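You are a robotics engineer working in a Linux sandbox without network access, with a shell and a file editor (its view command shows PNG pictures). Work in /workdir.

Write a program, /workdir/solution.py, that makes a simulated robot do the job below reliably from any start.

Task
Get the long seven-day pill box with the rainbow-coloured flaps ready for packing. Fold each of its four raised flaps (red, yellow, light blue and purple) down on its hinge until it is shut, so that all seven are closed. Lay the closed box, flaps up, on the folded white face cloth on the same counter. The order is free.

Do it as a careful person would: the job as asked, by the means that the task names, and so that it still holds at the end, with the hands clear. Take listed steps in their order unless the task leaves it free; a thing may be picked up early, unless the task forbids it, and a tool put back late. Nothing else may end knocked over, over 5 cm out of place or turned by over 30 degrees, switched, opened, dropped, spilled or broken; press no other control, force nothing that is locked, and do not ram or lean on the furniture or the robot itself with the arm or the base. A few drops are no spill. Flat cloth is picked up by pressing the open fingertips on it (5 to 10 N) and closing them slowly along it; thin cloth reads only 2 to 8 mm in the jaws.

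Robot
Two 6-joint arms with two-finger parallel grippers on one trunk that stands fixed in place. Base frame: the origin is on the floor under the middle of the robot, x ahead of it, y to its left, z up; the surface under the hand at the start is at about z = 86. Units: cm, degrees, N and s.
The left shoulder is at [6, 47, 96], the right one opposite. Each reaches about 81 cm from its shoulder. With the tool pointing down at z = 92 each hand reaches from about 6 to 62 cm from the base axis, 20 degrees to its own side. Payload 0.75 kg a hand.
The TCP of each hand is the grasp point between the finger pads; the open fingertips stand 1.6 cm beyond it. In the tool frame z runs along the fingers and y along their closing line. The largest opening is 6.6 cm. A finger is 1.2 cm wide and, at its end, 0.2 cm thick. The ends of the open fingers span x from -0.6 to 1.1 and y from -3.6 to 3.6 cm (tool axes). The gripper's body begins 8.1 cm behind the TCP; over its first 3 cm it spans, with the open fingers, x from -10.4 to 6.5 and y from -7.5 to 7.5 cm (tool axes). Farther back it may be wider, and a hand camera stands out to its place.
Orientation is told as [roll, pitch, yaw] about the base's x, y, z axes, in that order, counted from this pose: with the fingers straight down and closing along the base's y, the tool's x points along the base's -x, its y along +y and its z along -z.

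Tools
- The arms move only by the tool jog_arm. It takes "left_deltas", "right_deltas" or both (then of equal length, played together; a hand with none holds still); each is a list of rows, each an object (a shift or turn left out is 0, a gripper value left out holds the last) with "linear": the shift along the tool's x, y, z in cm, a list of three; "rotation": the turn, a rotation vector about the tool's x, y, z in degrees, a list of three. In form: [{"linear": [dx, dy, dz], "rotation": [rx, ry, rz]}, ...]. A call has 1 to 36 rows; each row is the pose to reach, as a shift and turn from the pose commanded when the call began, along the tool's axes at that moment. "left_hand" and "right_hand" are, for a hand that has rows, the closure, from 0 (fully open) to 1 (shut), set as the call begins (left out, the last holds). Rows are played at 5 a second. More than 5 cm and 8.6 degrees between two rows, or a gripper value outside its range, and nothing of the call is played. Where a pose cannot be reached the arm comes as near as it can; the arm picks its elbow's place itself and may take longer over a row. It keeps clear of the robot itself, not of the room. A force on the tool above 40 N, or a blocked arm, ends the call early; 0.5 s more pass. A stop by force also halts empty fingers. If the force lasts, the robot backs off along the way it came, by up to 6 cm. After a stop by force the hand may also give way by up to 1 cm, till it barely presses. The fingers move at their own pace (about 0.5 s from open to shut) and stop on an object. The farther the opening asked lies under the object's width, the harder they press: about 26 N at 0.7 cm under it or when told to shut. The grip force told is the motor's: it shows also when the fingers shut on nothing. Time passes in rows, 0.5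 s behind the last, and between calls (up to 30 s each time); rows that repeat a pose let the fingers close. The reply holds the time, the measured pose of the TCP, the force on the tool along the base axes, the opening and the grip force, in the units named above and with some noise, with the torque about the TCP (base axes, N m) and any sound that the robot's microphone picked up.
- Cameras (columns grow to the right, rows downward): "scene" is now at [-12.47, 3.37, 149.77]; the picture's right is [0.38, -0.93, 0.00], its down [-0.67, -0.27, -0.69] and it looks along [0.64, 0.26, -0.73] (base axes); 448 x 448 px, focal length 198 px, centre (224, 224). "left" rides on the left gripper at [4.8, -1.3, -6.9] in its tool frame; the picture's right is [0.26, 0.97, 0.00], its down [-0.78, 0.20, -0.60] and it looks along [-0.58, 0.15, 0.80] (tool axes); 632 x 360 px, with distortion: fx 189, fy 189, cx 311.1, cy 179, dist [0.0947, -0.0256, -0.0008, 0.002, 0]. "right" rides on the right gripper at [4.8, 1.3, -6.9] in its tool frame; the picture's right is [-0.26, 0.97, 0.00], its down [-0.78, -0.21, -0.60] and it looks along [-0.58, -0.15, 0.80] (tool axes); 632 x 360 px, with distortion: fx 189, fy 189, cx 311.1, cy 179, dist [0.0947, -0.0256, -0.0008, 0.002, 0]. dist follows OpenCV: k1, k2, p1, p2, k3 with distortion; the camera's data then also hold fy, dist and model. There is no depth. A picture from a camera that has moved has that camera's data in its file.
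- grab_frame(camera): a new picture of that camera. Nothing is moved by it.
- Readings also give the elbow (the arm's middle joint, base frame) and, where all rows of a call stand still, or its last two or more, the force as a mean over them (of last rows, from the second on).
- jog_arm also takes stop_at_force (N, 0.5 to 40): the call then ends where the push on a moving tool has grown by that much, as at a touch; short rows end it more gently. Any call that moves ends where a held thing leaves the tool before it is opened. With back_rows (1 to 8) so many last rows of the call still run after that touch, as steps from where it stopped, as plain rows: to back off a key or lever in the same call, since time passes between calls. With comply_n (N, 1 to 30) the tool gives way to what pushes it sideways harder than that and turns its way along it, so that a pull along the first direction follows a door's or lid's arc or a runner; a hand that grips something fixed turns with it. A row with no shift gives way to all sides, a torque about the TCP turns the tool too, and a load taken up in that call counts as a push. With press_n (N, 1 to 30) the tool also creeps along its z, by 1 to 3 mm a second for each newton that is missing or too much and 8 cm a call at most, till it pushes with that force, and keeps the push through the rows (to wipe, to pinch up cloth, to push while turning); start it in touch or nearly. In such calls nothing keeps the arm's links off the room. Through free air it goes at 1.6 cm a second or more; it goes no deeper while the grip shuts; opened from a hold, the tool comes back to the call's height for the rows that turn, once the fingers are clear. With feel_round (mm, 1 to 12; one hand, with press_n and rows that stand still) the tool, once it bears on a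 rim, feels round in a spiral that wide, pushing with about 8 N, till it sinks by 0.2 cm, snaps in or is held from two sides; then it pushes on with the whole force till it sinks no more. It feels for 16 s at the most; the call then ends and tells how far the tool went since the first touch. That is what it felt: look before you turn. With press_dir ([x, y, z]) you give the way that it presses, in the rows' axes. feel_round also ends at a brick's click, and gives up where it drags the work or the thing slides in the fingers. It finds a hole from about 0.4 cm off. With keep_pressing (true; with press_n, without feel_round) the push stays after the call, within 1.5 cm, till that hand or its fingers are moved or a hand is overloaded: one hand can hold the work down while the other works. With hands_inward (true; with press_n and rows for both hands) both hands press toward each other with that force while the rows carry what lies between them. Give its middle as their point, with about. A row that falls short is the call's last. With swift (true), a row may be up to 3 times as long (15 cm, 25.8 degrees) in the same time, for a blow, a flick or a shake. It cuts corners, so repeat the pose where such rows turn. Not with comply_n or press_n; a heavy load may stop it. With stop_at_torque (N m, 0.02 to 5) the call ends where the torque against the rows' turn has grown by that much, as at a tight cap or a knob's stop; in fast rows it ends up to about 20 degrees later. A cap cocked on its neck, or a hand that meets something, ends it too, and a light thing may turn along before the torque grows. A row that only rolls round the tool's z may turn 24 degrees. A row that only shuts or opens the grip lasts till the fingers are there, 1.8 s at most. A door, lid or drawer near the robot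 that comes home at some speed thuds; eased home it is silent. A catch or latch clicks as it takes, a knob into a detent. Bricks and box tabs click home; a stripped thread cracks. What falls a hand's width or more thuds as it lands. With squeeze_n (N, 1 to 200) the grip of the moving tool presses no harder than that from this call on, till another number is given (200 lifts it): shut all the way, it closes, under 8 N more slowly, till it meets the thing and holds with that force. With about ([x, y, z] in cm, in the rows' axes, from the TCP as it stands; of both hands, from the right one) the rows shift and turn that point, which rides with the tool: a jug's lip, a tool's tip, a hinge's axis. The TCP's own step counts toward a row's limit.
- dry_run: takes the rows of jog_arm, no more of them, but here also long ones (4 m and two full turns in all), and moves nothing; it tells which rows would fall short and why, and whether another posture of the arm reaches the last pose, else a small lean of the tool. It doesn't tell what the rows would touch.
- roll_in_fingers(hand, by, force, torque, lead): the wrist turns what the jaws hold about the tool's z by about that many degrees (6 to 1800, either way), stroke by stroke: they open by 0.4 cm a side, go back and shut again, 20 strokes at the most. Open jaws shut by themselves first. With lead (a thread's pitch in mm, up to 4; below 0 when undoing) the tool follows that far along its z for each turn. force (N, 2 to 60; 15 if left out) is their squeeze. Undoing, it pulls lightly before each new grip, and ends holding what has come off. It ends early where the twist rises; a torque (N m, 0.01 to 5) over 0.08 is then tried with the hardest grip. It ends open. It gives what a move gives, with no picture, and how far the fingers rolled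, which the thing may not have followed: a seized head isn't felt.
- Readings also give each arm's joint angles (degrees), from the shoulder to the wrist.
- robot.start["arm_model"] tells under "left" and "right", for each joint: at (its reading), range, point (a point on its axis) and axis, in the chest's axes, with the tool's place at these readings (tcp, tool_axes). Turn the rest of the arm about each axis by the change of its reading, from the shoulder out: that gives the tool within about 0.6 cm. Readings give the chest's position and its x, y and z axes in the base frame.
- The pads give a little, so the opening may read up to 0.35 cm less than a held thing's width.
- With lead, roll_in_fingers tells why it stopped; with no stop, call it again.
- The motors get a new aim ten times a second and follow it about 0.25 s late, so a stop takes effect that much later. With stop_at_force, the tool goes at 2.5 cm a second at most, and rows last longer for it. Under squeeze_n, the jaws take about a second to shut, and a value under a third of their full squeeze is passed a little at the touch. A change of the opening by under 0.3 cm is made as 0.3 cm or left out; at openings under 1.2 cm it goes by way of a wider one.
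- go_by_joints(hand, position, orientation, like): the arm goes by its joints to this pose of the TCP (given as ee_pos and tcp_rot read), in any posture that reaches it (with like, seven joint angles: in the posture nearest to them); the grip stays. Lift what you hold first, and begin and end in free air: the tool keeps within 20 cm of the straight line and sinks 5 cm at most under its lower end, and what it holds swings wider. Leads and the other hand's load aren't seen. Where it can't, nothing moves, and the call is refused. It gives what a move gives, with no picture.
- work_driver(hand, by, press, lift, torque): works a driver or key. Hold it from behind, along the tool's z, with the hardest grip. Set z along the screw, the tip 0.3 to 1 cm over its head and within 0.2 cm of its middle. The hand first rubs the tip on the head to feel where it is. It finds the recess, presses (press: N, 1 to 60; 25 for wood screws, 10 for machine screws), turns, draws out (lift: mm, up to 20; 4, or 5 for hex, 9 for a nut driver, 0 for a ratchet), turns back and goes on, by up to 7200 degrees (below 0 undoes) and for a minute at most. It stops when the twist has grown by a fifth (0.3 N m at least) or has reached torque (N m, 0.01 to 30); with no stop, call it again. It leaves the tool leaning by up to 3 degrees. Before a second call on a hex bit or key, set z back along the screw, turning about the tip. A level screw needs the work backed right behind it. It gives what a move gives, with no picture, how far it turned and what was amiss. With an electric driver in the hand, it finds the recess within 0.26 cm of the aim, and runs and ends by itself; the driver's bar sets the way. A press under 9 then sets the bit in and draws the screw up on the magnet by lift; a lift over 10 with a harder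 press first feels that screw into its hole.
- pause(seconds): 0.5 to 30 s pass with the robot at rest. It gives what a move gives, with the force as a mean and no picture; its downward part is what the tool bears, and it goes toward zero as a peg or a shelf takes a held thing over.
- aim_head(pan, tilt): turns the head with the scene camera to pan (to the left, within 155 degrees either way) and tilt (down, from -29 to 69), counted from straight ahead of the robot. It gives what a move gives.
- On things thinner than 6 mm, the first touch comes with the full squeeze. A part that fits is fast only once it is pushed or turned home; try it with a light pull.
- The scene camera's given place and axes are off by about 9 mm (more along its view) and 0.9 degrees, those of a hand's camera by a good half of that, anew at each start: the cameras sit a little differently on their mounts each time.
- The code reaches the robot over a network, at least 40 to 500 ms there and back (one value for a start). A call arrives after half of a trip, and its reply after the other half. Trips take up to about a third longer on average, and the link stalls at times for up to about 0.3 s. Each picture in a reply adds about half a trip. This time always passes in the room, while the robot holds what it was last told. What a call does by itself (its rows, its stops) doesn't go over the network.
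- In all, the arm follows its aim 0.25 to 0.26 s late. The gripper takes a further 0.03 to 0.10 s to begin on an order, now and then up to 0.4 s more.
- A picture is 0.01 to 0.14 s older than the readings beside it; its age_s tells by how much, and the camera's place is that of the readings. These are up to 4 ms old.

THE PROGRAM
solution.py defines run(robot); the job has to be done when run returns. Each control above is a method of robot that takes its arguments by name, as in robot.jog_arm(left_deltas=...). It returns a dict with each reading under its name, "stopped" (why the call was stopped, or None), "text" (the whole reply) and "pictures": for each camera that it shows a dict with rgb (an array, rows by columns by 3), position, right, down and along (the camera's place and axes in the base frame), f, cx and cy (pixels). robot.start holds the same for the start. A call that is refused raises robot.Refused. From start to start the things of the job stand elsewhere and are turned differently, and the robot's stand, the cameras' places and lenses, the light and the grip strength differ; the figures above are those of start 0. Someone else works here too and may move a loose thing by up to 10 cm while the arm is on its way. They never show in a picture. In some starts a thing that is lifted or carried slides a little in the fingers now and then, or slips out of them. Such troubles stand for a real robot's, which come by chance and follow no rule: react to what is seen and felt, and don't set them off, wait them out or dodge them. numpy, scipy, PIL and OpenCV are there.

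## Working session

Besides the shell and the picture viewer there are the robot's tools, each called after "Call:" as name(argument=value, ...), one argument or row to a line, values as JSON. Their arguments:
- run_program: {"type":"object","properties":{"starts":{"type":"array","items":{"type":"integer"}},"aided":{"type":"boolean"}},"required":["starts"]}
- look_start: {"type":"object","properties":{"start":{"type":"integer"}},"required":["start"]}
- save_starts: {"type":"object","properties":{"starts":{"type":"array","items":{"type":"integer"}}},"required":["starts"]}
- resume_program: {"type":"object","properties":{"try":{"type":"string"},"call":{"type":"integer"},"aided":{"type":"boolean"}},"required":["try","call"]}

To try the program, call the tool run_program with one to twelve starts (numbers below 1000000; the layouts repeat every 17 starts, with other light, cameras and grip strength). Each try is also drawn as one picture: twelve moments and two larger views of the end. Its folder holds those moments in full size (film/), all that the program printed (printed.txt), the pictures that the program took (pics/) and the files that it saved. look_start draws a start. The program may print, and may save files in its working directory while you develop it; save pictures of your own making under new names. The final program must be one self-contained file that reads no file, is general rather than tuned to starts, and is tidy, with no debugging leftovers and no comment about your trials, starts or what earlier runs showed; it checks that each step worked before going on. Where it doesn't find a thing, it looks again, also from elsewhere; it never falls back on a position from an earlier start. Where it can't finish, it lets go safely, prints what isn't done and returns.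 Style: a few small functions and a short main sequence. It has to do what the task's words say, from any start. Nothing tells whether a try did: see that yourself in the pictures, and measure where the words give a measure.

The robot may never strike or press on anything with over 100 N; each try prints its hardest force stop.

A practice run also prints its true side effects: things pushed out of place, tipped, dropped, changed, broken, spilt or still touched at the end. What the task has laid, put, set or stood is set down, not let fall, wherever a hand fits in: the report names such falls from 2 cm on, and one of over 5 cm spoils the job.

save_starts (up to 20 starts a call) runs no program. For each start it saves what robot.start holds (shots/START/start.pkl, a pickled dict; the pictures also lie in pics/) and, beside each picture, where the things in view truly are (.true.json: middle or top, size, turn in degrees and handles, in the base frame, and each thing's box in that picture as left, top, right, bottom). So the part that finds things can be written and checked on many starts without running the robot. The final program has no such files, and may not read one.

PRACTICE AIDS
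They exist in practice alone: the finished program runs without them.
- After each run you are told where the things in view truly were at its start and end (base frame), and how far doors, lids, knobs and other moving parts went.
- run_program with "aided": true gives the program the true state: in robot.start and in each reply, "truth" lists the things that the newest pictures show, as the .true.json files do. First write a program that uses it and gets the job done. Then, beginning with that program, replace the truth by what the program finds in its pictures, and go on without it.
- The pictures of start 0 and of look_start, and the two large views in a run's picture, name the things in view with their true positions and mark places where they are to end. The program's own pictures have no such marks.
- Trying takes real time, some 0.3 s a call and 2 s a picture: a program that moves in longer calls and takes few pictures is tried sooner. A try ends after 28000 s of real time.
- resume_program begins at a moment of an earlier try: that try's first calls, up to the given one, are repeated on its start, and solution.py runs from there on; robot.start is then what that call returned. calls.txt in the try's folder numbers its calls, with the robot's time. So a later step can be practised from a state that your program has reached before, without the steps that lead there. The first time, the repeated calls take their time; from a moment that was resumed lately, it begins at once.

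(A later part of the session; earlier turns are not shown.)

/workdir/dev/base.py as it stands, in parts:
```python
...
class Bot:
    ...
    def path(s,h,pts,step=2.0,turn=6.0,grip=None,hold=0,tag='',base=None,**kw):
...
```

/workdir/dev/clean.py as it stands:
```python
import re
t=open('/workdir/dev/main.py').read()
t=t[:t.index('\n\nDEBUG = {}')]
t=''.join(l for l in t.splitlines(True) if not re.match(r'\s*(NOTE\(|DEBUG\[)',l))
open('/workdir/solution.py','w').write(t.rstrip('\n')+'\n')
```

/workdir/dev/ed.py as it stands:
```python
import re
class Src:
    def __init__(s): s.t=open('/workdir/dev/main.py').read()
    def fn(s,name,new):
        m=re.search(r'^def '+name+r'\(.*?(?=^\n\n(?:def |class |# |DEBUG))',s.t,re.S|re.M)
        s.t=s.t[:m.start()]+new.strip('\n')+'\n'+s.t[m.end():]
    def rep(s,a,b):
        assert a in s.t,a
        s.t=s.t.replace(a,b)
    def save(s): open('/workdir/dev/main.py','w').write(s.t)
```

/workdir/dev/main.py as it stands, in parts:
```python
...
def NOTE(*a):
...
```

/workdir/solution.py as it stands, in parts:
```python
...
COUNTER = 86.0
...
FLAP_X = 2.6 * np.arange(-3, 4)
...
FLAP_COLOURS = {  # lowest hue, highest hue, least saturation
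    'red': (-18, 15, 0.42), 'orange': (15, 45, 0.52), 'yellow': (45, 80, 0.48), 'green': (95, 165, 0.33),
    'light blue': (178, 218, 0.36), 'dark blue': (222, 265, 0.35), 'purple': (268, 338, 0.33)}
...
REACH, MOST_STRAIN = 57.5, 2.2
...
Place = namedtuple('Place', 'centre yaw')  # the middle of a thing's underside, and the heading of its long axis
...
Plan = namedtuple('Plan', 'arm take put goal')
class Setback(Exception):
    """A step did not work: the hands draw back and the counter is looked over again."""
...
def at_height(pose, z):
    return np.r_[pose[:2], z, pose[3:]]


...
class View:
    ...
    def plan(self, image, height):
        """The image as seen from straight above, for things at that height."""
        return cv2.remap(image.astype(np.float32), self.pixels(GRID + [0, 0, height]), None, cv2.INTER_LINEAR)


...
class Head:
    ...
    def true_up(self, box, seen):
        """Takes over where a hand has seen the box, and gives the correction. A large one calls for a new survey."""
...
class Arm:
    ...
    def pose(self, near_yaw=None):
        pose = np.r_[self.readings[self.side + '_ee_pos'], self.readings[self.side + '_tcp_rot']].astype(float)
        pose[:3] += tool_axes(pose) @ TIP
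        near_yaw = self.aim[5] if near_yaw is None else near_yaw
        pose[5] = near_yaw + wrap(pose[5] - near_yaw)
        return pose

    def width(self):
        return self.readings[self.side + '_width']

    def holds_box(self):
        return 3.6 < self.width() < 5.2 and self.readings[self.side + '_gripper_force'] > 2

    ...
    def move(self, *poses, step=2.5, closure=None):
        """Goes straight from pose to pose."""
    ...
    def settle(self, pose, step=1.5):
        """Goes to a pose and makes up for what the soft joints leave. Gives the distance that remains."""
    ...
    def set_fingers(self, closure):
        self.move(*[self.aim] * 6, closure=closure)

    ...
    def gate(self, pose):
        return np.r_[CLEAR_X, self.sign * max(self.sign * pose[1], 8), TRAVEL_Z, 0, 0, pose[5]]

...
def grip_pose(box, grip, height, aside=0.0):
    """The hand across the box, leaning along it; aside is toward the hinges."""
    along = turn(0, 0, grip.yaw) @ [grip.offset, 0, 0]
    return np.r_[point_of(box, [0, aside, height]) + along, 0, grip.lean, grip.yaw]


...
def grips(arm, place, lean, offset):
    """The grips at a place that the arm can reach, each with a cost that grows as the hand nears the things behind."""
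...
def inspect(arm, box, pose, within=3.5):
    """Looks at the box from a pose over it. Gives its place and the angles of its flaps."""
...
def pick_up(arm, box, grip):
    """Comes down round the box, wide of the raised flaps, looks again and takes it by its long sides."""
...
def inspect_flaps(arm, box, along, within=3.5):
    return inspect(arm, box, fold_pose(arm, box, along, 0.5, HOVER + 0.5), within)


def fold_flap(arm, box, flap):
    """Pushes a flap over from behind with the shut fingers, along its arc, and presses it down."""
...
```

```bash
cd /workdir && python - <<'E'
import sys; sys.path.insert(0,'dev')
from ed import Src
s=Src()
s.rep("""    to_do = (angles > SHUT) | (np.arange(7) % 2 == 0)
    for _ in range(3):
        for flap in np.flatnonzero(to_do)[::ahead]:
            seen, _ = inspect_flaps(arm, seen, 0.7 * FLAP_X[flap])
            fold_flap(arm, seen, flap)
        seen, angles = inspect_flaps(arm, seen, 2.0 * ahead)
        to_do = (angles > SHUT) | (np.isnan(angles) & ~to_do)
""","""    to_do, pressed = RAISED | (angles > SHUT), np.zeros(7, bool)
    for _ in range(3):
        for flap in np.flatnonzero(to_do)[::ahead]:
            seen, _ = inspect_flaps(arm, seen, 0.7 * FLAP_X[flap])
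            fold_flap(arm, seen, flap)
            pressed[flap] = True
        seen, angles = inspect_flaps(arm, seen, 2.0 * ahead)
        to_do = (angles > SHUT) | (np.isnan(angles) & ~pressed)
""")
s.rep("SHUT = 10.0\n","""RAISED = np.isin(list(FLAP_COLOURS), ['red', 'yellow', 'light blue', 'purple'])
SHUT = 10.0  # the largest angle at which a flap counts as shut
""")
s.rep("        if i % 2:\n","        if not RAISED[i]:\n")
s.rep("of which every other one may stand up","some of which may stand up")
s.rep("""            path += list(np.linspace(path[-1], pose, int(max(np.linalg.norm(change[:3]) / step, change[3:].sum() / 7)) + 2)[1:])
""","""            rows = int(max(np.linalg.norm(change[:3]) / step, change[3:].sum() / 7)) + 1
            path += list(np.linspace(path[-1], pose, rows + 1)[1:])
""")
s.rep('"""Goes to a pose over the counter, fingers open. From afar it turns the hand first and comes in from the front."""',
      '"""Goes to a pose over the counter, fingers open. A parked hand turns first and comes in from the front."""')
s.rep('''    def gate(self, pose):
''','''    def gate(self, pose):
        """The pose over the counter's front, clear of what stands on it, by which a hand comes and goes."""
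''')
s.fn('plan_carry','''
def plan_carry(arms, box, goals):
    """The best way for one hand to bring the box to one of the goals, or None."""
    plans = []
    for arm, lean, offset, goal in itertools.product(arms, (-15, 0, 10, 20), (-2.6, 0, 2.6), goals):
        for (take, take_cost), (put, put_cost) in itertools.product(*(grips(arm, at, lean, offset) for at in (box, goal))):
            twist = abs(take.yaw - put.yaw)
            if twist < 150:
                plans.append((take_cost + put_cost + 0.03 * twist + 0.3 * abs(goal.centre[1]), Plan(arm, take, put, goal)))
    return min(plans, key=lambda plan: plan[0])[1] if plans else None
'''.replace("""        for (take, take_cost), (put, put_cost) in itertools.product(*(grips(arm, at, lean, offset) for at in (box, goal))):
""","""        takes, puts = grips(arm, box, lean, offset), grips(arm, goal, lean, offset)
        for (take, take_cost), (put, put_cost) in itertools.product(takes, puts):
""").replace("""                plans.append((take_cost + put_cost + 0.03 * twist + 0.3 * abs(goal.centre[1]), Plan(arm, take, put, goal)))
""","""                cost = take_cost + put_cost + 0.03 * twist + 0.3 * abs(goal.centre[1])
                plans.append((cost, Plan(arm, take, put, goal)))
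"""))
s.fn('carry','''
def set_down(arm, end):
    """Brings the held box down to where the grip pose is end, lets go and rises."""
    arm.move(at_height(arm.aim, end[2] + 2.0), step=0.8)
    arm.settle(at_height(end, end[2] + 0.8), step=0.8)
    way_down = arm.pose()[2] - end[2] + 0.4
    arm.move(at_height(arm.aim, arm.aim[2] - way_down), step=0.4)
    NOTE('set', arm.pose() - end, arm.width(), arm.readings[arm.side + '_wrist_force'])
    arm.set_fingers(0.0)
    arm.move(at_height(end, end[2] + HOVER + 1.2), step=1.5)


def carry(head, box, arm, take, put, goal):
    """Carries the box low over the counter and sets it down. Gives where it should now be."""
    NOTE('plan', arm.side, take, put, goal)
    seen, _ = inspect(arm, box, grip_pose(box, take, HOVER, 0.7), within=6)
    miss = head.true_up(box, seen)
    seen, take = pick_up(arm, seen, take)
    goal = Place(goal.centre + miss + [0, 0, seen.centre[2] - box.centre[2]], goal.yaw)
    lifted, end = grip_pose(seen, take, GRIP_HEIGHT + LIFT), grip_pose(goal, put, GRIP_HEIGHT)
    before = at_height(end - [2, 0, 0, 0, 0, 0], lifted[2])
    arm.move(at_height(arm.aim, arm.aim[2] + 1), lifted, step=1.0)
    arm.move(lifted + (before - lifted) * [0.3, 0.3, 0, 0, 0, 0], before, step=1.5)
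    NOTE('carried', arm.pose() - before, arm.width())
    if not arm.holds_box():
        raise Setback('the box slipped out of the fingers')
    set_down(arm, end)
    return Place(goal.centre, seen.yaw + put.yaw - take.yaw)
''')
s.rep('''def inspect_flaps(arm, box, along, within=3.5):
''','''def inspect_flaps(arm, box, along, within=3.5):
    """Looks at the box with the hand turned as it is for folding."""
''')
s.rep("""    print('Not done:', 'laying the box on the cloth.' if shut else 'shutting the flaps and laying the box on the cloth.')""",
"""    print(f"Not done: {'' if shut else 'shutting the flaps and '}laying the box on the cloth.")""")
s.rep("""TIP = np.array([0.4, 0.0, 1.4])
""","""# Points of a hand, along the tool's axes from the TCP
TIP = np.array([0.4, 0.0, 1.4])
""")
s.rep("""REACH, MOST_STRAIN = 57.5, 2.2
SQUEEZE = 14
CLEAR_X, PARKED_Y, TRAVEL_Z = 20.0, 38.0, COUNTER + 16
SHORT_OF_MIDDLE = 1.0
HOVER, GRIP_HEIGHT, LIFT, BEHIND = 9.5, 0.8, 4.6, 6.3
ROUNDS = 16

CELL = 0.5
""","""REACH, MOST_STRAIN = 57.5, 2.2  # from shoulder to wrist, and by how much a pose may pass it
SQUEEZE = 14  # N
CLEAR_X, PARKED_Y, TRAVEL_Z = 20.0, 38.0, COUNTER + 16
HOVER, GRIP_HEIGHT, LIFT = 9.5, 0.8, 4.6
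BEHIND = 6.3  # from the box's middle line to where the fingers come down behind a raised flap
SHORT_OF_MIDDLE = 1.0  # keeps the hand off what stands behind the cloth
ROUNDS = 16

CELL = 0.5  # of the counter's plan
""")
s.save()
E
python dev/clean.py; grep -n 'NOTE\|DEBUG\|open(\|pickle' solution.py; awk 'length>120{print FILENAME": "FNR": "length}' solution.py; python - <<'E'
import ast,re
t=open('/workdir/solution.py').read(); tree=ast.parse(t)
names=[n.name for n in ast.walk(tree) if isinstance(n,(ast.FunctionDef,ast.ClassDef))]+[x.id for n in tree.body if isinstance(n,ast.Assign) for x in ast.walk(n.targets[0]) if isinstance(x,ast.Name)]
print('unused:',[n for n in names if len(re.findall(r'\b'+n+r'\b',t))<2])
E
python dev/t9.py | cut -c1-140 | head -12; python -c "import solution; print(solution.RAISED)"
```

```text
unused: ['run']
0 [5. 5.] (42.7,4.5,86.0|-69) dish [ 48.2 -20.5] left3 G(-69,0,-2.6) G(0,0,-2.6) 0.5 (8.3, 'ksw')
    lay left23 G(-180,20,2.6) G(-180,20,2.6) 0.0 (4.0, 'handle')
    fold left 0.0 (5.9, 'ksw')
    fold right 0.0 (9.1, 'diff')
1 [0. 0.] (42.3,6.3,86.0|-166) dish [ 34.  -17.8] left0 G(-166,20,2.6) G(-180,20,2.6) 0.0 (6.7, 'handle')
    lay left18 G(-180,20,2.6) G(-180,20,2.6) 0.0 (4.0, 'handle')
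    fold left 0.0 (2.7, 'cab')
    fold right 0.0 (7.7, 'ksw')
2 [0. 5.] (33.5,5.1,86.0|43) dish [ 38.1 -20.5] left0 G(-137,20,2.6) G(-180,20,2.6) 0.0 (8.0, 'handle')
3 [5. 5.] (40.5,-13.5,86.0|170) dish [ 39.  -34.7] right0 G(170,20,2.6) G(180,20,2.6) 0.0 (16.3, 'tooth')
4 [0. 0.] (38.2,-7.1,86.0|-111) dish  right-1 G(69,0,0) G(180,0,0) 0.1 (8.5, 'ksw')
5 [0. 0.] (33.7,-6.1,86.0|-36) dish [ 34. -37.] left0 G(-216,20,2.6) G(-180,20,2.6) 0.0 (10.3, 'handle')
[ True False  True False  True False  True]
```

Call:
run_program(
  starts=[5100,5101,5102,5103,5104,5105,5106,5107,5108],
)

```text
start 5100: the program ran to its end; ended at 171 s after 86 calls; force stops 0; side effects: none; picture: runs/011_start5100/film.png
truly, at the start (base frame, cm): Monday lid of the pill box middle [42.3, 12.7, 90.5], turned to 100.0 degrees (shut 0.0, open 125.0); Wednesday lid of the pill box middle [44.2, 7.8, 90.5], turned to 100.0 degrees (shut 0.0, open 125.0); Friday lid of the pill box middle [46.0, 3.0, 90.5], turned to 100.0 degrees (shut 0.0, open 125.0); Sunday lid of the pill box middle [47.9, -1.9, 90.5], turned to 100.0 degrees (shut 0.0, open 125.0); pill box middle [42.7, 4.5, 87.1], turned -69.0 degrees; face cloth middle [40.0, 23.6, 86.6], its own corners [[27.8, 29.7, 86.3], [27.9, 29.3, 86.9], [52.0, 29.0, 86.9], [51.9, 29.5, 86.3]], 52% lying open; Saturday lid of the pill box middle [44.5, -0.4, 88.4], turned to -0.0 degrees (shut 0.0, open 125.0); Thursday lid of the pill box middle [42.6, 4.5, 88.4], turned to -0.0 degrees (shut 0.0, open 125.0); Tuesday lid of the pill box middle [40.8, 9.3, 88.4], turned to -0.0 degrees (shut 0.0, open 125.0); vitamin tablet middle [47.4, -19.3, 86.8], turned -90.0 degrees; vitamin tablet middle [47.4, -21.7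, 86.8], turned -90.0 degrees; tablet dish middle [48.2, -20.5, 86.8], turned -90.0 degrees; vitamin tablet middle [49.5, -20.5, 86.8], turned -90.0 degrees; electric toothbrush middle [52.0, -30.5, 96.7], turned -90.0 degrees; hot towel cabinet switch middle [49.8, 28.0, 89.4], turned to -7.0 degrees (shut -7.0, open 7.0); kettle switch middle [57.3, 7.8, 89.8], turned to 0.0 degrees (shut 0.0, open 14.0)
truly, at the end (base frame, cm): Monday lid of the pill box middle [31.4, 22.9, 89.4], turned to -0.0 degrees (shut 0.0, open 125.0); Wednesday lid of the pill box middle [36.6, 22.8, 89.4], turned to -0.0 degrees (shut 0.0, open 125.0); Friday lid of the pill box middle [41.8, 22.7, 89.4], turned to -0.0 degrees (shut 0.0, open 125.0); Sunday lid of the pill box middle [47.0, 22.6, 89.4], turned to -0.0 degrees (shut 0.0, open 125.0); pill box middle [39.2, 22.8, 88.1], turned -1.0 degrees; face cloth middle [40.0, 23.6, 86.5], its own corners [[27.8, 29.7, 86.3], [27.9, 29.3, 86.9], [52.0, 29.0, 86.9], [51.9, 29.5, 86.3]], 52% lying open; Tuesday lid of the pill box middle [34.0, 22.8, 89.4], turned to -0.0 degrees (shut 0.0, open 125.0); Thursday lid of the pill box middle [39.2, 22.7, 89.4], turned to -0.0 degrees (shut 0.0, open 125.0); hot towel cabinet door middle [49.7, 42.9, 105.9], turned to 0.0 degrees (shut 0.0, open 110.0); Saturday lid of the pill box middle [44.4, 22.7, 89.4], turned to -0.0 degrees (shut 0.0, open 125.0); electric toothbrush button middle [50.6, -30.5, 97.6], slid to -0.0 (shut 0.0, open 0.3); electric toothbrush middle [52.0, -30.5, 96.7], turned -90.0 degrees; face cleansing brush button middle [51.0, -43.5, 89.3], slid to -0.0 (shut 0.0, open 0.3); face cleansing brush middle [51.0, -46.5, 87.5], turned -90.0 degrees; face brush head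 middle [51.0, -50.5, 89.9], turned to 0.0 degrees (shut 0.0, open 360.0); tablet dish middle [48.2, -20.5, 86.8], turned -90.0 degrees
truly, parts that move: Monday lid of the pill box turns from 0 (shut) to 125 (open) degrees: 100 at the start, -0 to 100.1 on the way, -0 at the end; Wednesday lid of the pill box turns from 0 (shut) to 125 (open) degrees: 100 at the start, -0 to 100 on the way, -0 at the end; Friday lid of the pill box turns from 0 (shut) to 125 (open) degrees: 100 at the start, -0 to 100.1 on the way, -0 at the end; Sunday lid of the pill box turns from 0 (shut) to 125 (open) degrees: 100 at the start, -0 to 100.1 on the way, -0 at the end; Saturday lid of the pill box turns from 0 (shut) to 125 (open) degrees: -0 at the start, -0 to -0 on the way, -0 at the end; Thursday lid of the pill box turns from 0 (shut) to 125 (open) degrees: -0 at the start, -0 to -0 on the way, -0 at the end; Tuesday lid of the pill box turns from 0 (shut) to 125 (open) degrees: -0 at the start, -0 to -0 on the way, -0 at the end; hot towel cabinet switch turns from -7 (shut) to 7 (open) degrees: -7 at the start, -7 to -7 on the way, -7 at the end
All seven flaps are shut and the box lies on the cloth.

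start 5101: the program ran to its end; ended at 531 s after 234 calls; force stops 5, the hardest at 46 N; side effects: white flannel was pushed out of place; picture: runs/011_start5101/film.png
truly, at the start (base frame, cm): Monday lid of the pill box middle [50.5, 5.7, 90.5], turned to 100.0 degrees (shut 0.0, open 125.0); Wednesday lid of the pill box middle [45.5, 4.5, 90.5], turned to 100.0 degrees (shut 0.0, open 125.0); Friday lid of the pill box middle [40.4, 3.2, 90.5], turned to 100.0 degrees (shut 0.0, open 125.0); Sunday lid of the pill box middle [35.4, 1.9, 90.5], turned to 100.0 degrees (shut 0.0, open 125.0); pill box middle [42.3, 6.3, 87.1], turned -166.0 degrees; face cloth middle [35.0, 18.6, 86.6], its own corners [[22.9, 24.7, 86.3], [23.0, 24.2, 86.9], [47.0, 24.0, 86.9], [46.9, 24.4, 86.3]], 52% lying open; Saturday lid of the pill box middle [37.2, 5.1, 88.4], turned to -0.0 degrees (shut 0.0, open 125.0); Thursday lid of the pill box middle [42.3, 6.4, 88.4], turned to -0.0 degrees (shut 0.0, open 125.0); vitamin tablet middle [33.2, -16.6, 86.8], turned -90.0 degrees; vitamin tablet middle [35.3, -17.8, 86.8], turned -90.0 degrees; tablet dish middle [34.0, -17.8, 86.8], turned -90.0 degrees; vitamin tablet middle [33.2, -19.0, 86.8], turned -90.0 degrees; Tuesday lid of the pill box middle [47.3, 7.7, 88.4], turned to -0.0 degrees (shut 0.0, open 125.0); hot towel cabinet door middle [44.7, 37.9, 105.9], turned to 0.0 degrees (shut 0.0, open 110.0); kettle switch middle [52.3, 2.7, 89.8], turned to 0.0 degrees (shut 0.0, open 14.0); hot towel cabinet switch middle [44.8, 23.0, 89.4], turned to -7.0 degrees (shut -7.0, open 7.0)
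truly, at the end (base frame, cm): Monday lid of the pill box middle [42.2, 16.0, 89.2], turned to -0.0 degrees (shut 0.0, open 125.0); Wednesday lid of the pill box middle [37.8, 18.7, 89.2], turned to -0.0 degrees (shut 0.0, open 125.0); Friday lid of the pill box middle [33.4, 21.4, 89.2], turned to -0.0 degrees (shut 0.0, open 125.0); Sunday lid of the pill box middle [29.0, 24.2, 89.2], turned to -0.0 degrees (shut 0.0, open 125.0); pill box middle [35.9, 20.6, 88.1], turned 148.0 degrees; face cloth middle [38.6, 24.4, 86.9], its own corners [[31.4, 35.6, 86.3], [30.9, 34.5, 86.9], [50.1, 22.9, 86.9], [50.5, 23.1, 86.3]], 40% lying open; Saturday lid of the pill box middle [31.2, 22.8, 89.2], turned to -0.0 degrees (shut 0.0, open 125.0); hot towel cabinet door middle [44.7, 37.9, 105.9], turned to 0.0 degrees (shut 0.0, open 110.0); electric toothbrush button middle [45.6, -35.5, 97.6], slid to -0.0 (shut 0.0, open 0.3); Thursday lid of the pill box middle [35.6, 20.1, 89.2], turned to -0.0 degrees (shut 0.0, open 125.0); electric toothbrush middle [47.0, -35.5, 96.7], turned -90.0 degrees; tablet dish middle [34.0, -17.8, 86.8], turned -90.0 degrees; face cleansing brush button middle [46.0, -48.5, 89.3], slid to -0.0 (shut 0.0, open 0.3); Tuesday lid of the pill box middle [40.0, 17.3, 89.2], turned to -0.0 degrees (shut 0.0, open 125.0); face cleansing brush middle [46.0, -51.5, 87.5], turned -90.0 degrees; face brush head middle [46.0, -55.5, 89.9], turned to 0.0 degrees (shut 0.0, open 360.0)
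truly, parts that move: Monday lid of the pill box turns from 0 (shut) to 125 (open) degrees: 100 at the start, -0 to 100 on the way, -0 at the end; Wednesday lid of the pill box turns from 0 (shut) to 125 (open) degrees: 100 at the start, -0 to 100 on the way, -0 at the end; Friday lid of the pill box turns from 0 (shut) to 125 (open) degrees: 100 at the start, -0 to 100 on the way, -0 at the end; Sunday lid of the pill box turns from 0 (shut) to 125 (open) degrees: 100 at the start, -0 to 100 on the way, -0 at the end; Saturday lid of the pill box turns from 0 (shut) to 125 (open) degrees: -0 at the start, -0 to -0 on the way, -0 at the end; Thursday lid of the pill box turns from 0 (shut) to 125 (open) degrees: -0 at the start, -0 to -0 on the way, -0 at the end; Tuesday lid of the pill box turns from 0 (shut) to 125 (open) degrees: -0 at the start, -0 to -0 on the way, -0 at the end; hot towel cabinet door turns from 0 (shut) to 110 (open) degrees: 0 at the start, 0 to 0 on the way, 0 at the end
Looking again, as the left arm did not get there (stopped in row 13 (left hand): the held thing left the tool; the commanded pose is now the measured one).
Looking again, as the box is no longer where it was seen.
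Looking again, as the left arm did not get there (stopped in row 2 (left hand): the force on the tool passed its limit at 40 N (the readings are from after the stop); the commanded pose is now the measured one).
Looking again, as the left arm did not get there (stopped in row 2 (left hand): the force on the tool passed its limit at 40 N (the readings are from after the stop); the commanded pose is now the measured one).
Looking again, as the left arm did not get there (stopped in row 2 (left hand): the force on the tool passed its limit at 42 N (the readings are from after the stop); the commanded pose is now the measured one).
Looking again, as the left arm did not get there (stopped in row 2 (left hand): the force on the tool passed its limit at 46 N (the readings are from after the stop); the commanded pose is now the measured one).
Looking again, as the left arm did not get there (stopped in row 1 (left hand): the force on the tool passed its limit at 45 N (the readings are from after the stop); the commanded pose is now the measured one).
Looking again, as the box is no longer where it was seen.
Looking again, as the box is no longer where it was seen.
Looking again, as the box is no longer where it was seen.
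Looking again, as the box is no longer where it was seen.
Looking again, as the box is no longer where it was seen.
Looking again, as the box is no longer where it was seen.
Looking again, as the box is no longer where it was seen.
Not done: laying the box on the cloth.

start 5102: the program ran to its end; ended at 173 s after 86 calls; force stops 0; side effects: none; picture: runs/011_start5102/film.png
truly, at the start (base frame, cm): Monday lid of the pill box middle [26.1, 1.7, 90.5], turned to 100.0 degrees (shut 0.0, open 125.0); Wednesday lid of the pill box middle [29.9, 5.2, 90.5], turned to 100.0 degrees (shut 0.0, open 125.0); Friday lid of the pill box middle [33.7, 8.7, 90.5], turned to 100.0 degrees (shut 0.0, open 125.0); Sunday lid of the pill box middle [37.5, 12.3, 90.5], turned to 100.0 degrees (shut 0.0, open 125.0); pill box middle [33.5, 5.1, 87.1], turned 43.0 degrees; face cloth middle [35.0, 23.6, 86.6], its own corners [[22.9, 29.7, 86.3], [23.0, 29.2, 86.9], [47.0, 29.0, 86.9], [46.9, 29.4, 86.3]], 52% lying open; Tuesday lid of the pill box middle [29.8, 1.5, 88.4], turned to -0.0 degrees (shut 0.0, open 125.0); Thursday lid of the pill box middle [33.6, 5.0, 88.4], turned to -0.0 degrees (shut 0.0, open 125.0); Saturday lid of the pill box middle [37.4, 8.6, 88.4], turned to -0.0 degrees (shut 0.0, open 125.0); vitamin tablet middle [37.3, -19.3, 86.8], turned -90.0 degrees; hot towel cabinet switch middle [44.8, 28.0, 89.4], turned to -7.0 degrees (shut -7.0, open 7.0); tablet dish middle [38.1, -20.5, 86.8], turned -90.0 degrees; vitamin tablet middle [37.3, -21.7, 86.8], turned -90.0 degrees; vitamin tablet middle [39.4, -20.5, 86.8], turned -90.0 degrees; hot towel cabinet door middle [44.7, 42.9, 105.9], turned to 0.0 degrees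 (shut 0.0, open 110.0); kettle switch middle [52.3, 7.7, 89.8], turned to 0.0 degrees (shut 0.0, open 14.0)
truly, at the end (base frame, cm): Monday lid of the pill box middle [26.8, 22.6, 89.4], turned to -0.0 degrees (shut 0.0, open 125.0); Wednesday lid of the pill box middle [32.0, 22.7, 89.4], turned to -0.0 degrees (shut 0.0, open 125.0); Friday lid of the pill box middle [37.2, 22.8, 89.4], turned to -0.0 degrees (shut 0.0, open 125.0); Sunday lid of the pill box middle [42.4, 22.9, 89.4], turned to -0.0 degrees (shut 0.0, open 125.0); pill box middle [34.6, 22.8, 88.1], turned 1.0 degrees; face cloth middle [35.0, 23.6, 86.5], its own corners [[22.9, 29.7, 86.3], [23.0, 29.2, 86.9], [47.0, 29.0, 86.9], [46.9, 29.4, 86.3]], 52% lying open; Tuesday lid of the pill box middle [29.4, 22.6, 89.4], turned to -0.0 degrees (shut 0.0, open 125.0); Thursday lid of the pill box middle [34.6, 22.7, 89.4], turned to -0.0 degrees (shut 0.0, open 125.0); hot towel cabinet door middle [44.7, 42.9, 105.9], turned to 0.0 degrees (shut 0.0, open 110.0); electric toothbrush button middle [45.6, -30.5, 97.6], slid to -0.0 (shut 0.0, open 0.3); Saturday lid of the pill box middle [39.8, 22.8, 89.4], turned to -0.0 degrees (shut 0.0, open 125.0); vitamin tablet middle [37.3, -21.7, 86.8], turned -90.0 degrees; electric toothbrush middle [47.0, -30.5, 96.7], turned -90.0 degrees; face cleansing brush button middle [46.0, -43.5, 89.3], slid to -0.0 (shut 0.0, open 0.3); hot towel cabinet switch middle [44.8, 28.0, 89.4], turned to -7.0 degrees (shut -7.0, open 7.0); tablet dish middle [38.1, -20.5, 86.8], turned -90.0 degrees
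truly, parts that move: Monday lid of the pill box turns from 0 (shut) to 125 (open) degrees: 100 at the start, -0 to 100 on the way, -0 at the end; Wednesday lid of the pill box turns from 0 (shut) to 125 (open) degrees: 100 at the start, -0 to 100 on the way, -0 at the end; Friday lid of the pill box turns from 0 (shut) to 125 (open) degrees: 100 at the start, -0 to 100.1 on the way, -0 at the end; Sunday lid of the pill box turns from 0 (shut) to 125 (open) degrees: 100 at the start, -0 to 100.1 on the way, -0 at the end; Tuesday lid of the pill box turns from 0 (shut) to 125 (open) degrees: -0 at the start, -0 to -0 on the way, -0 at the end; Thursday lid of the pill box turns from 0 (shut) to 125 (open) degrees: -0 at the start, -0 to -0 on the way, -0 at the end; Saturday lid of the pill box turns from 0 (shut) to 125 (open) degrees: -0 at the start, -0 to -0 on the way, -0 at the end; hot towel cabinet switch turns from -7 (shut) to 7 (open) degrees: -7 at the start, -7 to -7 on the way, -7 at the end
All seven flaps are shut and the box lies on the cloth.

start 5103: the program ran to its end; ended at 185 s after 85 calls; force stops 0; side effects: none; picture: runs/011_start5103/film.png
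truly, at the start (base frame, cm): Monday lid of the pill box middle [47.8, -17.3, 90.5], turned to 100.0 degrees (shut 0.0, open 125.0); Wednesday lid of the pill box middle [42.6, -16.5, 90.5], turned to 100.0 degrees (shut 0.0, open 125.0); Friday lid of the pill box middle [37.5, -15.6, 90.5], turned to 100.0 degrees (shut 0.0, open 125.0); Sunday lid of the pill box middle [32.4, -14.7, 90.5], turned to 100.0 degrees (shut 0.0, open 125.0); pill box middle [40.5, -13.5, 87.1], turned 170.0 degrees; face cloth middle [40.0, 23.6, 86.6], its own corners [[27.8, 29.7, 86.3], [27.9, 29.3, 86.9], [52.0, 29.0, 86.9], [51.9, 29.5, 86.3]], 52% lying open; electric toothbrush button middle [50.6, -30.5, 97.6], slid to -0.0 (shut 0.0, open 0.3); Saturday lid of the pill box middle [35.4, -12.5, 88.4], turned to -0.0 degrees (shut 0.0, open 125.0); Thursday lid of the pill box middle [40.5, -13.4, 88.4], turned to -0.0 degrees (shut 0.0, open 125.0); vitamin tablet middle [38.2, -33.5, 86.8], turned -90.0 degrees; Tuesday lid of the pill box middle [45.6, -14.3, 88.4], turned to -0.0 degrees (shut 0.0, open 125.0); electric toothbrush middle [52.0, -30.5, 96.7], turned -90.0 degrees; vitamin tablet middle [40.3, -34.7, 86.8], turned -90.0 degrees; tablet dish middle [39.0, -34.7, 86.8], turned -90.0 degrees; vitamin tablet middle [38.2, -35.9, 86.8], turned -90.0 degrees; face cleansing brush middle [51.0, -46.5, 87.5], turned -90.0 degrees
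truly, at the end (base frame, cm): Monday lid of the pill box middle [47.3, 23.6, 89.4], turned to -0.0 degrees (shut 0.0, open 125.0); Wednesday lid of the pill box middle [42.1, 23.3, 89.4], turned to -0.0 degrees (shut 0.0, open 125.0); Friday lid of the pill box middle [36.9, 23.1, 89.4], turned to -0.0 degrees (shut 0.0, open 125.0); Sunday lid of the pill box middle [31.7, 22.8, 89.4], turned to -0.0 degrees (shut 0.0, open 125.0); pill box middle [39.5, 23.1, 88.1], turned -177.0 degrees; face cloth middle [40.0, 23.6, 86.5], its own corners [[27.8, 29.7, 86.3], [27.9, 29.3, 86.9], [52.0, 29.0, 86.9], [51.9, 29.5, 86.3]], 52% lying open; vitamin tablet middle [38.2, -35.9, 86.8], turned -90.0 degrees; vitamin tablet middle [38.2, -33.5, 86.8], turned -90.0 degrees; Saturday lid of the pill box middle [34.3, 22.9, 89.4], turned to -0.0 degrees (shut 0.0, open 125.0); tablet dish middle [39.0, -34.7, 86.8], turned -90.0 degrees; vitamin tablet middle [40.3, -34.7, 86.8], turned -90.0 degrees; Thursday lid of the pill box middle [39.5, 23.2, 89.4], turned to -0.0 degrees (shut 0.0, open 125.0); hot towel cabinet door middle [49.7, 42.9, 105.9], turned to 0.0 degrees (shut 0.0, open 110.0); electric toothbrush button middle [50.6, -30.5, 97.6], slid to -0.0 (shut 0.0, open 0.3); Tuesday lid of the pill box middle [44.7, 23.5, 89.4], turned to -0.0 degrees (shut 0.0, open 125.0); face cleansing brush button middle [51.0, -43.5, 89.3], slid to -0.0 (shut 0.0, open 0.3)
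truly, parts that move: Monday lid of the pill box turns from 0 (shut) to 125 (open) degrees: 100 at the start, -0 to 100.1 on the way, -0 at the end; Wednesday lid of the pill box turns from 0 (shut) to 125 (open) degrees: 100 at the start, -0 to 100.1 on the way, -0 at the end; Friday lid of the pill box turns from 0 (shut) to 125 (open) degrees: 100 at the start, -0 to 100 on the way, -0 at the end; Sunday lid of the pill box turns from 0 (shut) to 125 (open) degrees: 100 at the start, -0 to 100 on the way, -0 at the end; electric toothbrush button slides from 0 (shut) to 3 (open) mm: -0 at the start, -0 to -0 on the way, -0 at the end; Saturday lid of the pill box turns from 0 (shut) to 125 (open) degrees: -0 at the start, -0 to 0.3 on the way, -0 at the end; Thursday lid of the pill box turns from 0 (shut) to 125 (open) degrees: -0 at the start, -0 to -0 on the way, -0 at the end; Tuesday lid of the pill box turns from 0 (shut) to 125 (open) degrees: -0 at the start, -0 to -0 on the way, -0 at the end
All seven flaps are shut and the box lies on the cloth.

start 5104: the program ran to its end; ended at 200 s after 86 calls; force stops 0; side effects: none; picture: runs/011_start5104/film.png
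truly, at the start (base frame, cm): Monday lid of the pill box middle [43.3, -0.7, 90.5], turned to 100.0 degrees (shut 0.0, open 125.0); Wednesday lid of the pill box middle [41.5, -5.6, 90.5], turned to 100.0 degrees (shut 0.0, open 125.0); Friday lid of the pill box middle [39.7, -10.4, 90.5], turned to 100.0 degrees (shut 0.0, open 125.0); Sunday lid of the pill box middle [37.9, -15.3, 90.5], turned to 100.0 degrees (shut 0.0, open 125.0); pill box middle [38.2, -7.1, 87.1], turned -111.0 degrees; face cloth middle [35.0, 18.6, 86.6], its own corners [[22.9, 24.7, 86.3], [23.0, 24.2, 86.9], [47.0, 24.0, 86.9], [46.9, 24.4, 86.3]], 52% lying open; Saturday lid of the pill box middle [36.3, -11.9, 88.4], turned to -0.0 degrees (shut 0.0, open 125.0); Thursday lid of the pill box middle [38.1, -7.1, 88.4], turned to -0.0 degrees (shut 0.0, open 125.0); vitamin tablet middle [45.9, -24.3, 86.8], turned -90.0 degrees; vitamin tablet middle [45.9, -26.7, 86.8], turned -90.0 degrees; tablet dish middle [46.7, -25.5, 86.8], turned -90.0 degrees; vitamin tablet middle [48.0, -25.5, 86.8], turned -90.0 degrees; electric toothbrush middle [47.0, -35.5, 96.7], turned -90.0 degrees; Tuesday lid of the pill box middle [39.9, -2.2, 88.4], turned to -0.0 degrees (shut 0.0, open 125.0); aroma diffuser power button middle [56.5, -12.5, 88.0], slid to -0.0 (shut 0.0, open 0.3); hot towel cabinet switch middle [44.8, 23.0, 89.4], turned to -7.0 degrees (shut -7.0, open 7.0)
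truly, at the end (base frame, cm): Monday lid of the pill box middle [26.0, 18.3, 89.4], turned to -0.0 degrees (shut 0.0, open 125.0); Wednesday lid of the pill box middle [31.2, 18.6, 89.4], turned to -0.0 degrees (shut 0.0, open 125.0); Friday lid of the pill box middle [36.4, 18.8, 89.4], turned to -0.0 degrees (shut 0.0, open 125.0); Sunday lid of the pill box middle [41.6, 19.1, 89.4], turned to -0.0 degrees (shut 0.0, open 125.0); pill box middle [33.8, 18.8, 88.1], turned 3.0 degrees; face cloth middle [35.2, 18.5, 86.5], its own corners [[23.1, 24.8, 86.3], [23.2, 24.4, 86.9], [47.3, 23.8, 86.9], [47.2, 24.2, 86.3]], 52% lying open; hot towel cabinet door middle [44.7, 37.9, 105.9], turned to 0.0 degrees (shut 0.0, open 110.0); Tuesday lid of the pill box middle [28.6, 18.5, 89.4], turned to -0.0 degrees (shut 0.0, open 125.0); electric toothbrush button middle [45.6, -35.5, 97.6], slid to -0.0 (shut 0.0, open 0.3); Thursday lid of the pill box middle [33.8, 18.7, 89.4], turned to -0.0 degrees (shut 0.0, open 125.0); electric toothbrush middle [47.0, -35.5, 96.7], turned -90.0 degrees; Saturday lid of the pill box middle [39.0, 18.9, 89.4], turned to -0.0 degrees (shut 0.0, open 125.0); face cleansing brush button middle [46.0, -48.5, 89.3], slid to -0.0 (shut 0.0, open 0.3); vitamin tablet middle [45.9, -26.7, 86.8], turned -90.0 degrees; vitamin tablet middle [45.9, -24.3, 86.8], turned -90.0 degrees; face cleansing brush middle [46.0, -51.5, 87.5], turned -90.0 degrees
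truly, parts that move: Monday lid of the pill box turns from 0 (shut) to 125 (open) degrees: 100 at the start, -0 to 100 on the way, -0 at the end; Wednesday lid of the pill box turns from 0 (shut) to 125 (open) degrees: 100 at the start, -0 to 100 on the way, -0 at the end; Friday lid of the pill box turns from 0 (shut) to 125 (open) degrees: 100 at the start, -0 to 100 on the way, -0 at the end; Sunday lid of the pill box turns from 0 (shut) to 125 (open) degrees: 100 at the start, -0 to 100 on the way, -0 at the end; Saturday lid of the pill box turns from 0 (shut) to 125 (open) degrees: -0 at the start, -0 to -0 on the way, -0 at the end; Thursday lid of the pill box turns from 0 (shut) to 125 (open) degrees: -0 at the start, -0 to -0 on the way, -0 at the end; Tuesday lid of the pill box turns from 0 (shut) to 125 (open) degrees: -0 at the start, -0 to -0 on the way, -0 at the end; aroma diffuser power button slides from 0 (shut) to 3 (open) mm: -0 at the start, -0 to -0 on the way, -0 at the end
All seven flaps are shut and the box lies on the cloth.

start 5105: the program ran to its end; ended at 197 s after 87 calls; force stops 0; side effects: none; picture: runs/011_start5105/film.png
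truly, at the start (base frame, cm): Monday lid of the pill box middle [28.9, 0.6, 90.5], turned to 100.0 degrees (shut 0.0, open 125.0); Wednesday lid of the pill box middle [33.1, -2.5, 90.5], turned to 100.0 degrees (shut 0.0, open 125.0); Friday lid of the pill box middle [37.3, -5.6, 90.5], turned to 100.0 degrees (shut 0.0, open 125.0); Sunday lid of the pill box middle [41.5, -8.7, 90.5], turned to 100.0 degrees (shut 0.0, open 125.0); pill box middle [33.7, -6.1, 87.1], turned -36.0 degrees; face cloth middle [35.0, 18.6, 86.6], its own corners [[22.8, 24.7, 86.3], [22.9, 24.3, 86.9], [47.0, 24.0, 86.9], [46.9, 24.5, 86.3]], 52% lying open; Tuesday lid of the pill box middle [29.5, -3.1, 88.4], turned to -0.0 degrees (shut 0.0, open 125.0); Thursday lid of the pill box middle [33.6, -6.2, 88.4], turned to -0.0 degrees (shut 0.0, open 125.0); hot towel cabinet switch middle [44.8, 23.0, 89.4], turned to -7.0 degrees (shut -7.0, open 7.0); kettle switch middle [52.3, 2.8, 89.8], turned to 0.0 degrees (shut 0.0, open 14.0); Saturday lid of the pill box middle [37.8, -9.3, 88.4], turned to -0.0 degrees (shut 0.0, open 125.0); kettle lid middle [62.1, 8.0, 107.5], turned to -0.0 degrees (shut 0.0, open 82.0); kettle middle [62.0, 5.2, 97.4], turned -90.0 degrees; hot towel cabinet door middle [44.7, 37.9, 105.9], turned to 0.0 degrees (shut 0.0, open 110.0); electric toothbrush middle [47.0, -35.5, 96.7], turned -90.0 degrees; vitamin tablet middle [33.2, -35.8, 86.8], turned -90.0 degrees
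truly, at the end (base frame, cm): Monday lid of the pill box middle [25.7, 17.3, 89.5], turned to -0.0 degrees (shut 0.0, open 125.0); Wednesday lid of the pill box middle [30.8, 17.7, 89.5], turned to -0.0 degrees (shut 0.0, open 125.0); Friday lid of the pill box middle [36.0, 18.1, 89.4], turned to -0.0 degrees (shut 0.0, open 125.0); Sunday lid of the pill box middle [41.2, 18.5, 89.4], turned to -0.0 degrees (shut 0.0, open 125.0); pill box middle [33.4, 18.0, 88.1], turned 4.0 degrees; face cloth middle [35.0, 18.6, 86.5], its own corners [[22.8, 24.7, 86.3], [22.9, 24.2, 86.9], [47.0, 24.0, 86.9], [46.9, 24.5, 86.3]], 52% lying open; vitamin tablet middle [33.2, -38.2, 86.8], turned -90.0 degrees; vitamin tablet middle [33.2, -35.8, 86.8], turned -90.0 degrees; tablet dish middle [34.0, -37.0, 86.8], turned -90.0 degrees; vitamin tablet middle [35.3, -37.0, 86.8], turned -90.0 degrees; hot towel cabinet door middle [44.7, 37.9, 105.9], turned to 0.0 degrees (shut 0.0, open 110.0); Tuesday lid of the pill box middle [28.2, 17.5, 89.5], turned to -0.0 degrees (shut 0.0, open 125.0); electric toothbrush button middle [45.6, -35.5, 97.6], slid to -0.0 (shut 0.0, open 0.3); Thursday lid of the pill box middle [33.4, 17.9, 89.4], turned to -0.0 degrees (shut 0.0, open 125.0); electric toothbrush middle [47.0, -35.5, 96.7], turned -90.0 degrees; Saturday lid of the pill box middle [38.6, 18.3, 89.4], turned to -0.0 degrees (shut 0.0, open 125.0)
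truly, parts that move: Monday lid of the pill box turns from 0 (shut) to 125 (open) degrees: 100 at the start, -0 to 100 on the way, -0 at the end; Wednesday lid of the pill box turns from 0 (shut) to 125 (open) degrees: 100 at the start, -0 to 100 on the way, -0 at the end; Friday lid of the pill box turns from 0 (shut) to 125 (open) degrees: 100 at the start, -0 to 100 on the way, -0 at the end; Sunday lid of the pill box turns from 0 (shut) to 125 (open) degrees: 100 at the start, -0 to 100 on the way, -0 at the end; Tuesday lid of the pill box turns from 0 (shut) to 125 (open) degrees: -0 at the start, -0 to -0 on the way, -0 at the end; Thursday lid of the pill box turns from 0 (shut) to 125 (open) degrees: -0 at the start, -0 to -0 on the way, -0 at the end; hot towel cabinet switch turns from -7 (shut) to 7 (open) degrees: -7 at the start, -7 to -7 on the way, -7 at the end; kettle switch turns from 0 (shut) to 14 (open) degrees: 0 at the start, 0 to 0 on the way, 0 at the end
All seven flaps are shut and the box lies on the cloth.

start 5106: the program ran to its end; ended at 167 s after 83 calls; force stops 0; side effects: none; picture: runs/011_start5106/film.png
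truly, at the start (base frame, cm): Monday lid of the pill box middle [38.8, -2.8, 90.5], turned to 100.0 degrees (shut 0.0, open 125.0); Wednesday lid of the pill box middle [38.8, 2.4, 90.5], turned to 100.0 degrees (shut 0.0, open 125.0); Friday lid of the pill box middle [38.7, 7.6, 90.5], turned to 100.0 degrees (shut 0.0, open 125.0); Sunday lid of the pill box middle [38.7, 12.8, 90.5], turned to 100.0 degrees (shut 0.0, open 125.0); pill box middle [41.3, 5.0, 87.1], turned 90.0 degrees; face cloth middle [40.0, 23.6, 86.6], its own corners [[27.9, 29.6, 86.3], [28.0, 29.2, 86.9], [52.0, 29.0, 86.9], [51.9, 29.4, 86.3]], 52% lying open; Tuesday lid of the pill box middle [41.4, -0.2, 88.4], turned to -0.0 degrees (shut 0.0, open 125.0); Thursday lid of the pill box middle [41.4, 5.0, 88.4], turned to -0.0 degrees (shut 0.0, open 125.0); vitamin tablet middle [42.6, -19.3, 86.8], turned -90.0 degrees; Saturday lid of the pill box middle [41.4, 10.2, 88.4], turned to -0.0 degrees (shut 0.0, open 125.0); tablet dish middle [43.4, -20.5, 86.8], turned -90.0 degrees; vitamin tablet middle [42.6, -21.7, 86.8], turned -90.0 degrees; kettle switch middle [57.3, 7.7, 89.8], turned to 0.0 degrees (shut 0.0, open 14.0); electric toothbrush button middle [50.6, -30.5, 97.6], slid to -0.0 (shut 0.0, open 0.3); aroma diffuser power button middle [61.5, -7.5, 88.0], slid to -0.0 (shut 0.0, open 0.3); hot towel cabinet switch middle [49.8, 28.0, 89.4], turned to -7.0 degrees (shut -7.0, open 7.0)
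truly, at the end (base frame, cm): Monday lid of the pill box middle [47.6, 22.1, 89.4], turned to -0.0 degrees (shut 0.0, open 125.0); Wednesday lid of the pill box middle [42.4, 22.8, 89.4], turned to -0.0 degrees (shut 0.0, open 125.0); Friday lid of the pill box middle [37.3, 23.4, 89.4], turned to -0.0 degrees (shut 0.0, open 125.0); Sunday lid of the pill box middle [32.1, 24.1, 89.4], turned to -0.0 degrees (shut 0.0, open 125.0); pill box middle [39.8, 23.0, 88.1], turned 173.0 degrees; face cloth middle [40.0, 23.6, 86.5], its own corners [[27.9, 29.7, 86.3], [28.0, 29.3, 86.9], [52.0, 29.0, 86.9], [51.9, 29.4, 86.3]], 52% lying open; Saturday lid of the pill box middle [34.7, 23.7, 89.4], turned to -0.0 degrees (shut 0.0, open 125.0); Thursday lid of the pill box middle [39.8, 23.1, 89.4], turned to -0.0 degrees (shut 0.0, open 125.0); hot towel cabinet door middle [49.7, 42.9, 105.9], turned to 0.0 degrees (shut 0.0, open 110.0); electric toothbrush button middle [50.6, -30.5, 97.6], slid to -0.0 (shut 0.0, open 0.3); Tuesday lid of the pill box middle [45.0, 22.5, 89.4], turned to -0.0 degrees (shut 0.0, open 125.0); vitamin tablet middle [42.6, -19.3, 86.8], turned -90.0 degrees; tablet dish middle [43.4, -20.5, 86.8], turned -90.0 degrees; face cleansing brush button middle [51.0, -43.5, 89.3], slid to -0.0 (shut 0.0, open 0.3); electric toothbrush middle [52.0, -30.5, 96.7], turned -90.0 degrees; hot towel cabinet switch middle [49.8, 28.0, 89.4], turned to -7.0 degrees (shut -7.0, open 7.0)
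truly, parts that move: Monday lid of the pill box turns from 0 (shut) to 125 (open) degrees: 100 at the start, -0 to 100.1 on the way, -0 at the end; Wednesday lid of the pill box turns from 0 (shut) to 125 (open) degrees: 100 at the start, -0 to 100.1 on the way, -0 at the end; Friday lid of the pill box turns from 0 (shut) to 125 (open) degrees: 100 at the start, -0 to 100 on the way, -0 at the end; Sunday lid of the pill box turns from 0 (shut) to 125 (open) degrees: 100 at the start, -0 to 100 on the way, -0 at the end; Tuesday lid of the pill box turns from 0 (shut) to 125 (open) degrees: -0 at the start, -0 to -0 on the way, -0 at the end; Thursday lid of the pill box turns from 0 (shut) to 125 (open) degrees: -0 at the start, -0 to -0 on the way, -0 at the end; Saturday lid of the pill box turns from 0 (shut) to 125 (open) degrees: -0 at the start, -0 to -0 on the way, -0 at the end; kettle switch turns from 0 (shut) to 14 (open) degrees: 0 at the start, 0 to 0 on the way, 0 at the end
All seven flaps are shut and the box lies on the cloth.

start 5107: the program ran to its end; ended at 206 s after 92 calls; force stops 0; side effects: none; picture: runs/011_start5107/film.png
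truly, at the start (base frame, cm): Monday lid of the pill box middle [23.0, -30.2, 90.5], turned to 100.0 degrees (shut 0.0, open 125.0); Wednesday lid of the pill box middle [28.2, -29.5, 90.5], turned to 100.0 degrees (shut 0.0, open 125.0); Friday lid of the pill box middle [33.3, -28.8, 90.5], turned to 100.0 degrees (shut 0.0, open 125.0); Sunday lid of the pill box middle [38.5, -28.2, 90.5], turned to 100.0 degrees (shut 0.0, open 125.0); pill box middle [31.1, -31.7, 87.1], turned 7.0 degrees; face cloth middle [35.0, 18.6, 86.6], its own corners [[22.8, 24.7, 86.3], [22.9, 24.3, 86.9], [47.0, 24.0, 86.9], [46.9, 24.5, 86.3]], 52% lying open; hot towel cabinet door middle [44.7, 37.9, 105.9], turned to 0.0 degrees (shut 0.0, open 110.0); vitamin tablet middle [33.2, -45.3, 86.8], turned -90.0 degrees; vitamin tablet middle [35.3, -44.1, 86.8], turned -90.0 degrees; vitamin tablet middle [33.2, -42.9, 86.8], turned -90.0 degrees; tablet dish middle [34.0, -44.1, 86.8], turned -90.0 degrees; face cleansing brush button middle [46.0, -48.5, 89.3], slid to -0.0 (shut 0.0, open 0.3); electric toothbrush middle [47.0, -35.5, 96.7], turned -90.0 degrees; face brush head middle [46.0, -55.5, 89.9], turned to -0.0 degrees (shut 0.0, open 360.0); face cleansing brush middle [46.0, -51.5, 87.5], turned -90.0 degrees; Thursday lid of the pill box middle [31.1, -31.8, 88.4], turned to -0.0 degrees (shut 0.0, open 125.0)
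truly, at the end (base frame, cm): Monday lid of the pill box middle [27.0, 17.8, 89.4], turned to -0.0 degrees (shut 0.0, open 125.0); Wednesday lid of the pill box middle [32.2, 17.8, 89.4], turned to -0.0 degrees (shut 0.0, open 125.0); Friday lid of the pill box middle [37.4, 17.8, 89.4], turned to -0.0 degrees (shut 0.0, open 125.0); Sunday lid of the pill box middle [42.6, 17.8, 89.4], turned to -0.0 degrees (shut 0.0, open 125.0); pill box middle [34.8, 17.9, 88.1], turned 0.0 degrees; face cloth middle [35.0, 18.6, 86.5], its own corners [[22.8, 24.7, 86.3], [22.9, 24.2, 86.9], [47.0, 24.0, 86.9], [46.9, 24.5, 86.3]], 52% lying open; vitamin tablet middle [33.2, -42.9, 86.8], turned -90.0 degrees; vitamin tablet middle [33.2, -45.3, 86.8], turned -90.0 degrees; tablet dish middle [34.0, -44.1, 86.8], turned -90.0 degrees; vitamin tablet middle [35.3, -44.1, 86.8], turned -90.0 degrees; hot towel cabinet door middle [44.7, 37.9, 105.9], turned to 0.0 degrees (shut 0.0, open 110.0); electric toothbrush button middle [45.6, -35.5, 97.6], slid to -0.0 (shut 0.0, open 0.3); Tuesday lid of the pill box middle [29.6, 17.8, 89.4], turned to -0.0 degrees (shut 0.0, open 125.0); electric toothbrush middle [47.0, -35.5, 96.7], turned -90.0 degrees; Thursday lid of the pill box middle [34.8, 17.8, 89.4], turned to -0.0 degrees (shut 0.0, open 125.0); face cleansing brush button middle [46.0, -48.5, 89.3], slid to -0.0 (shut 0.0, open 0.3)
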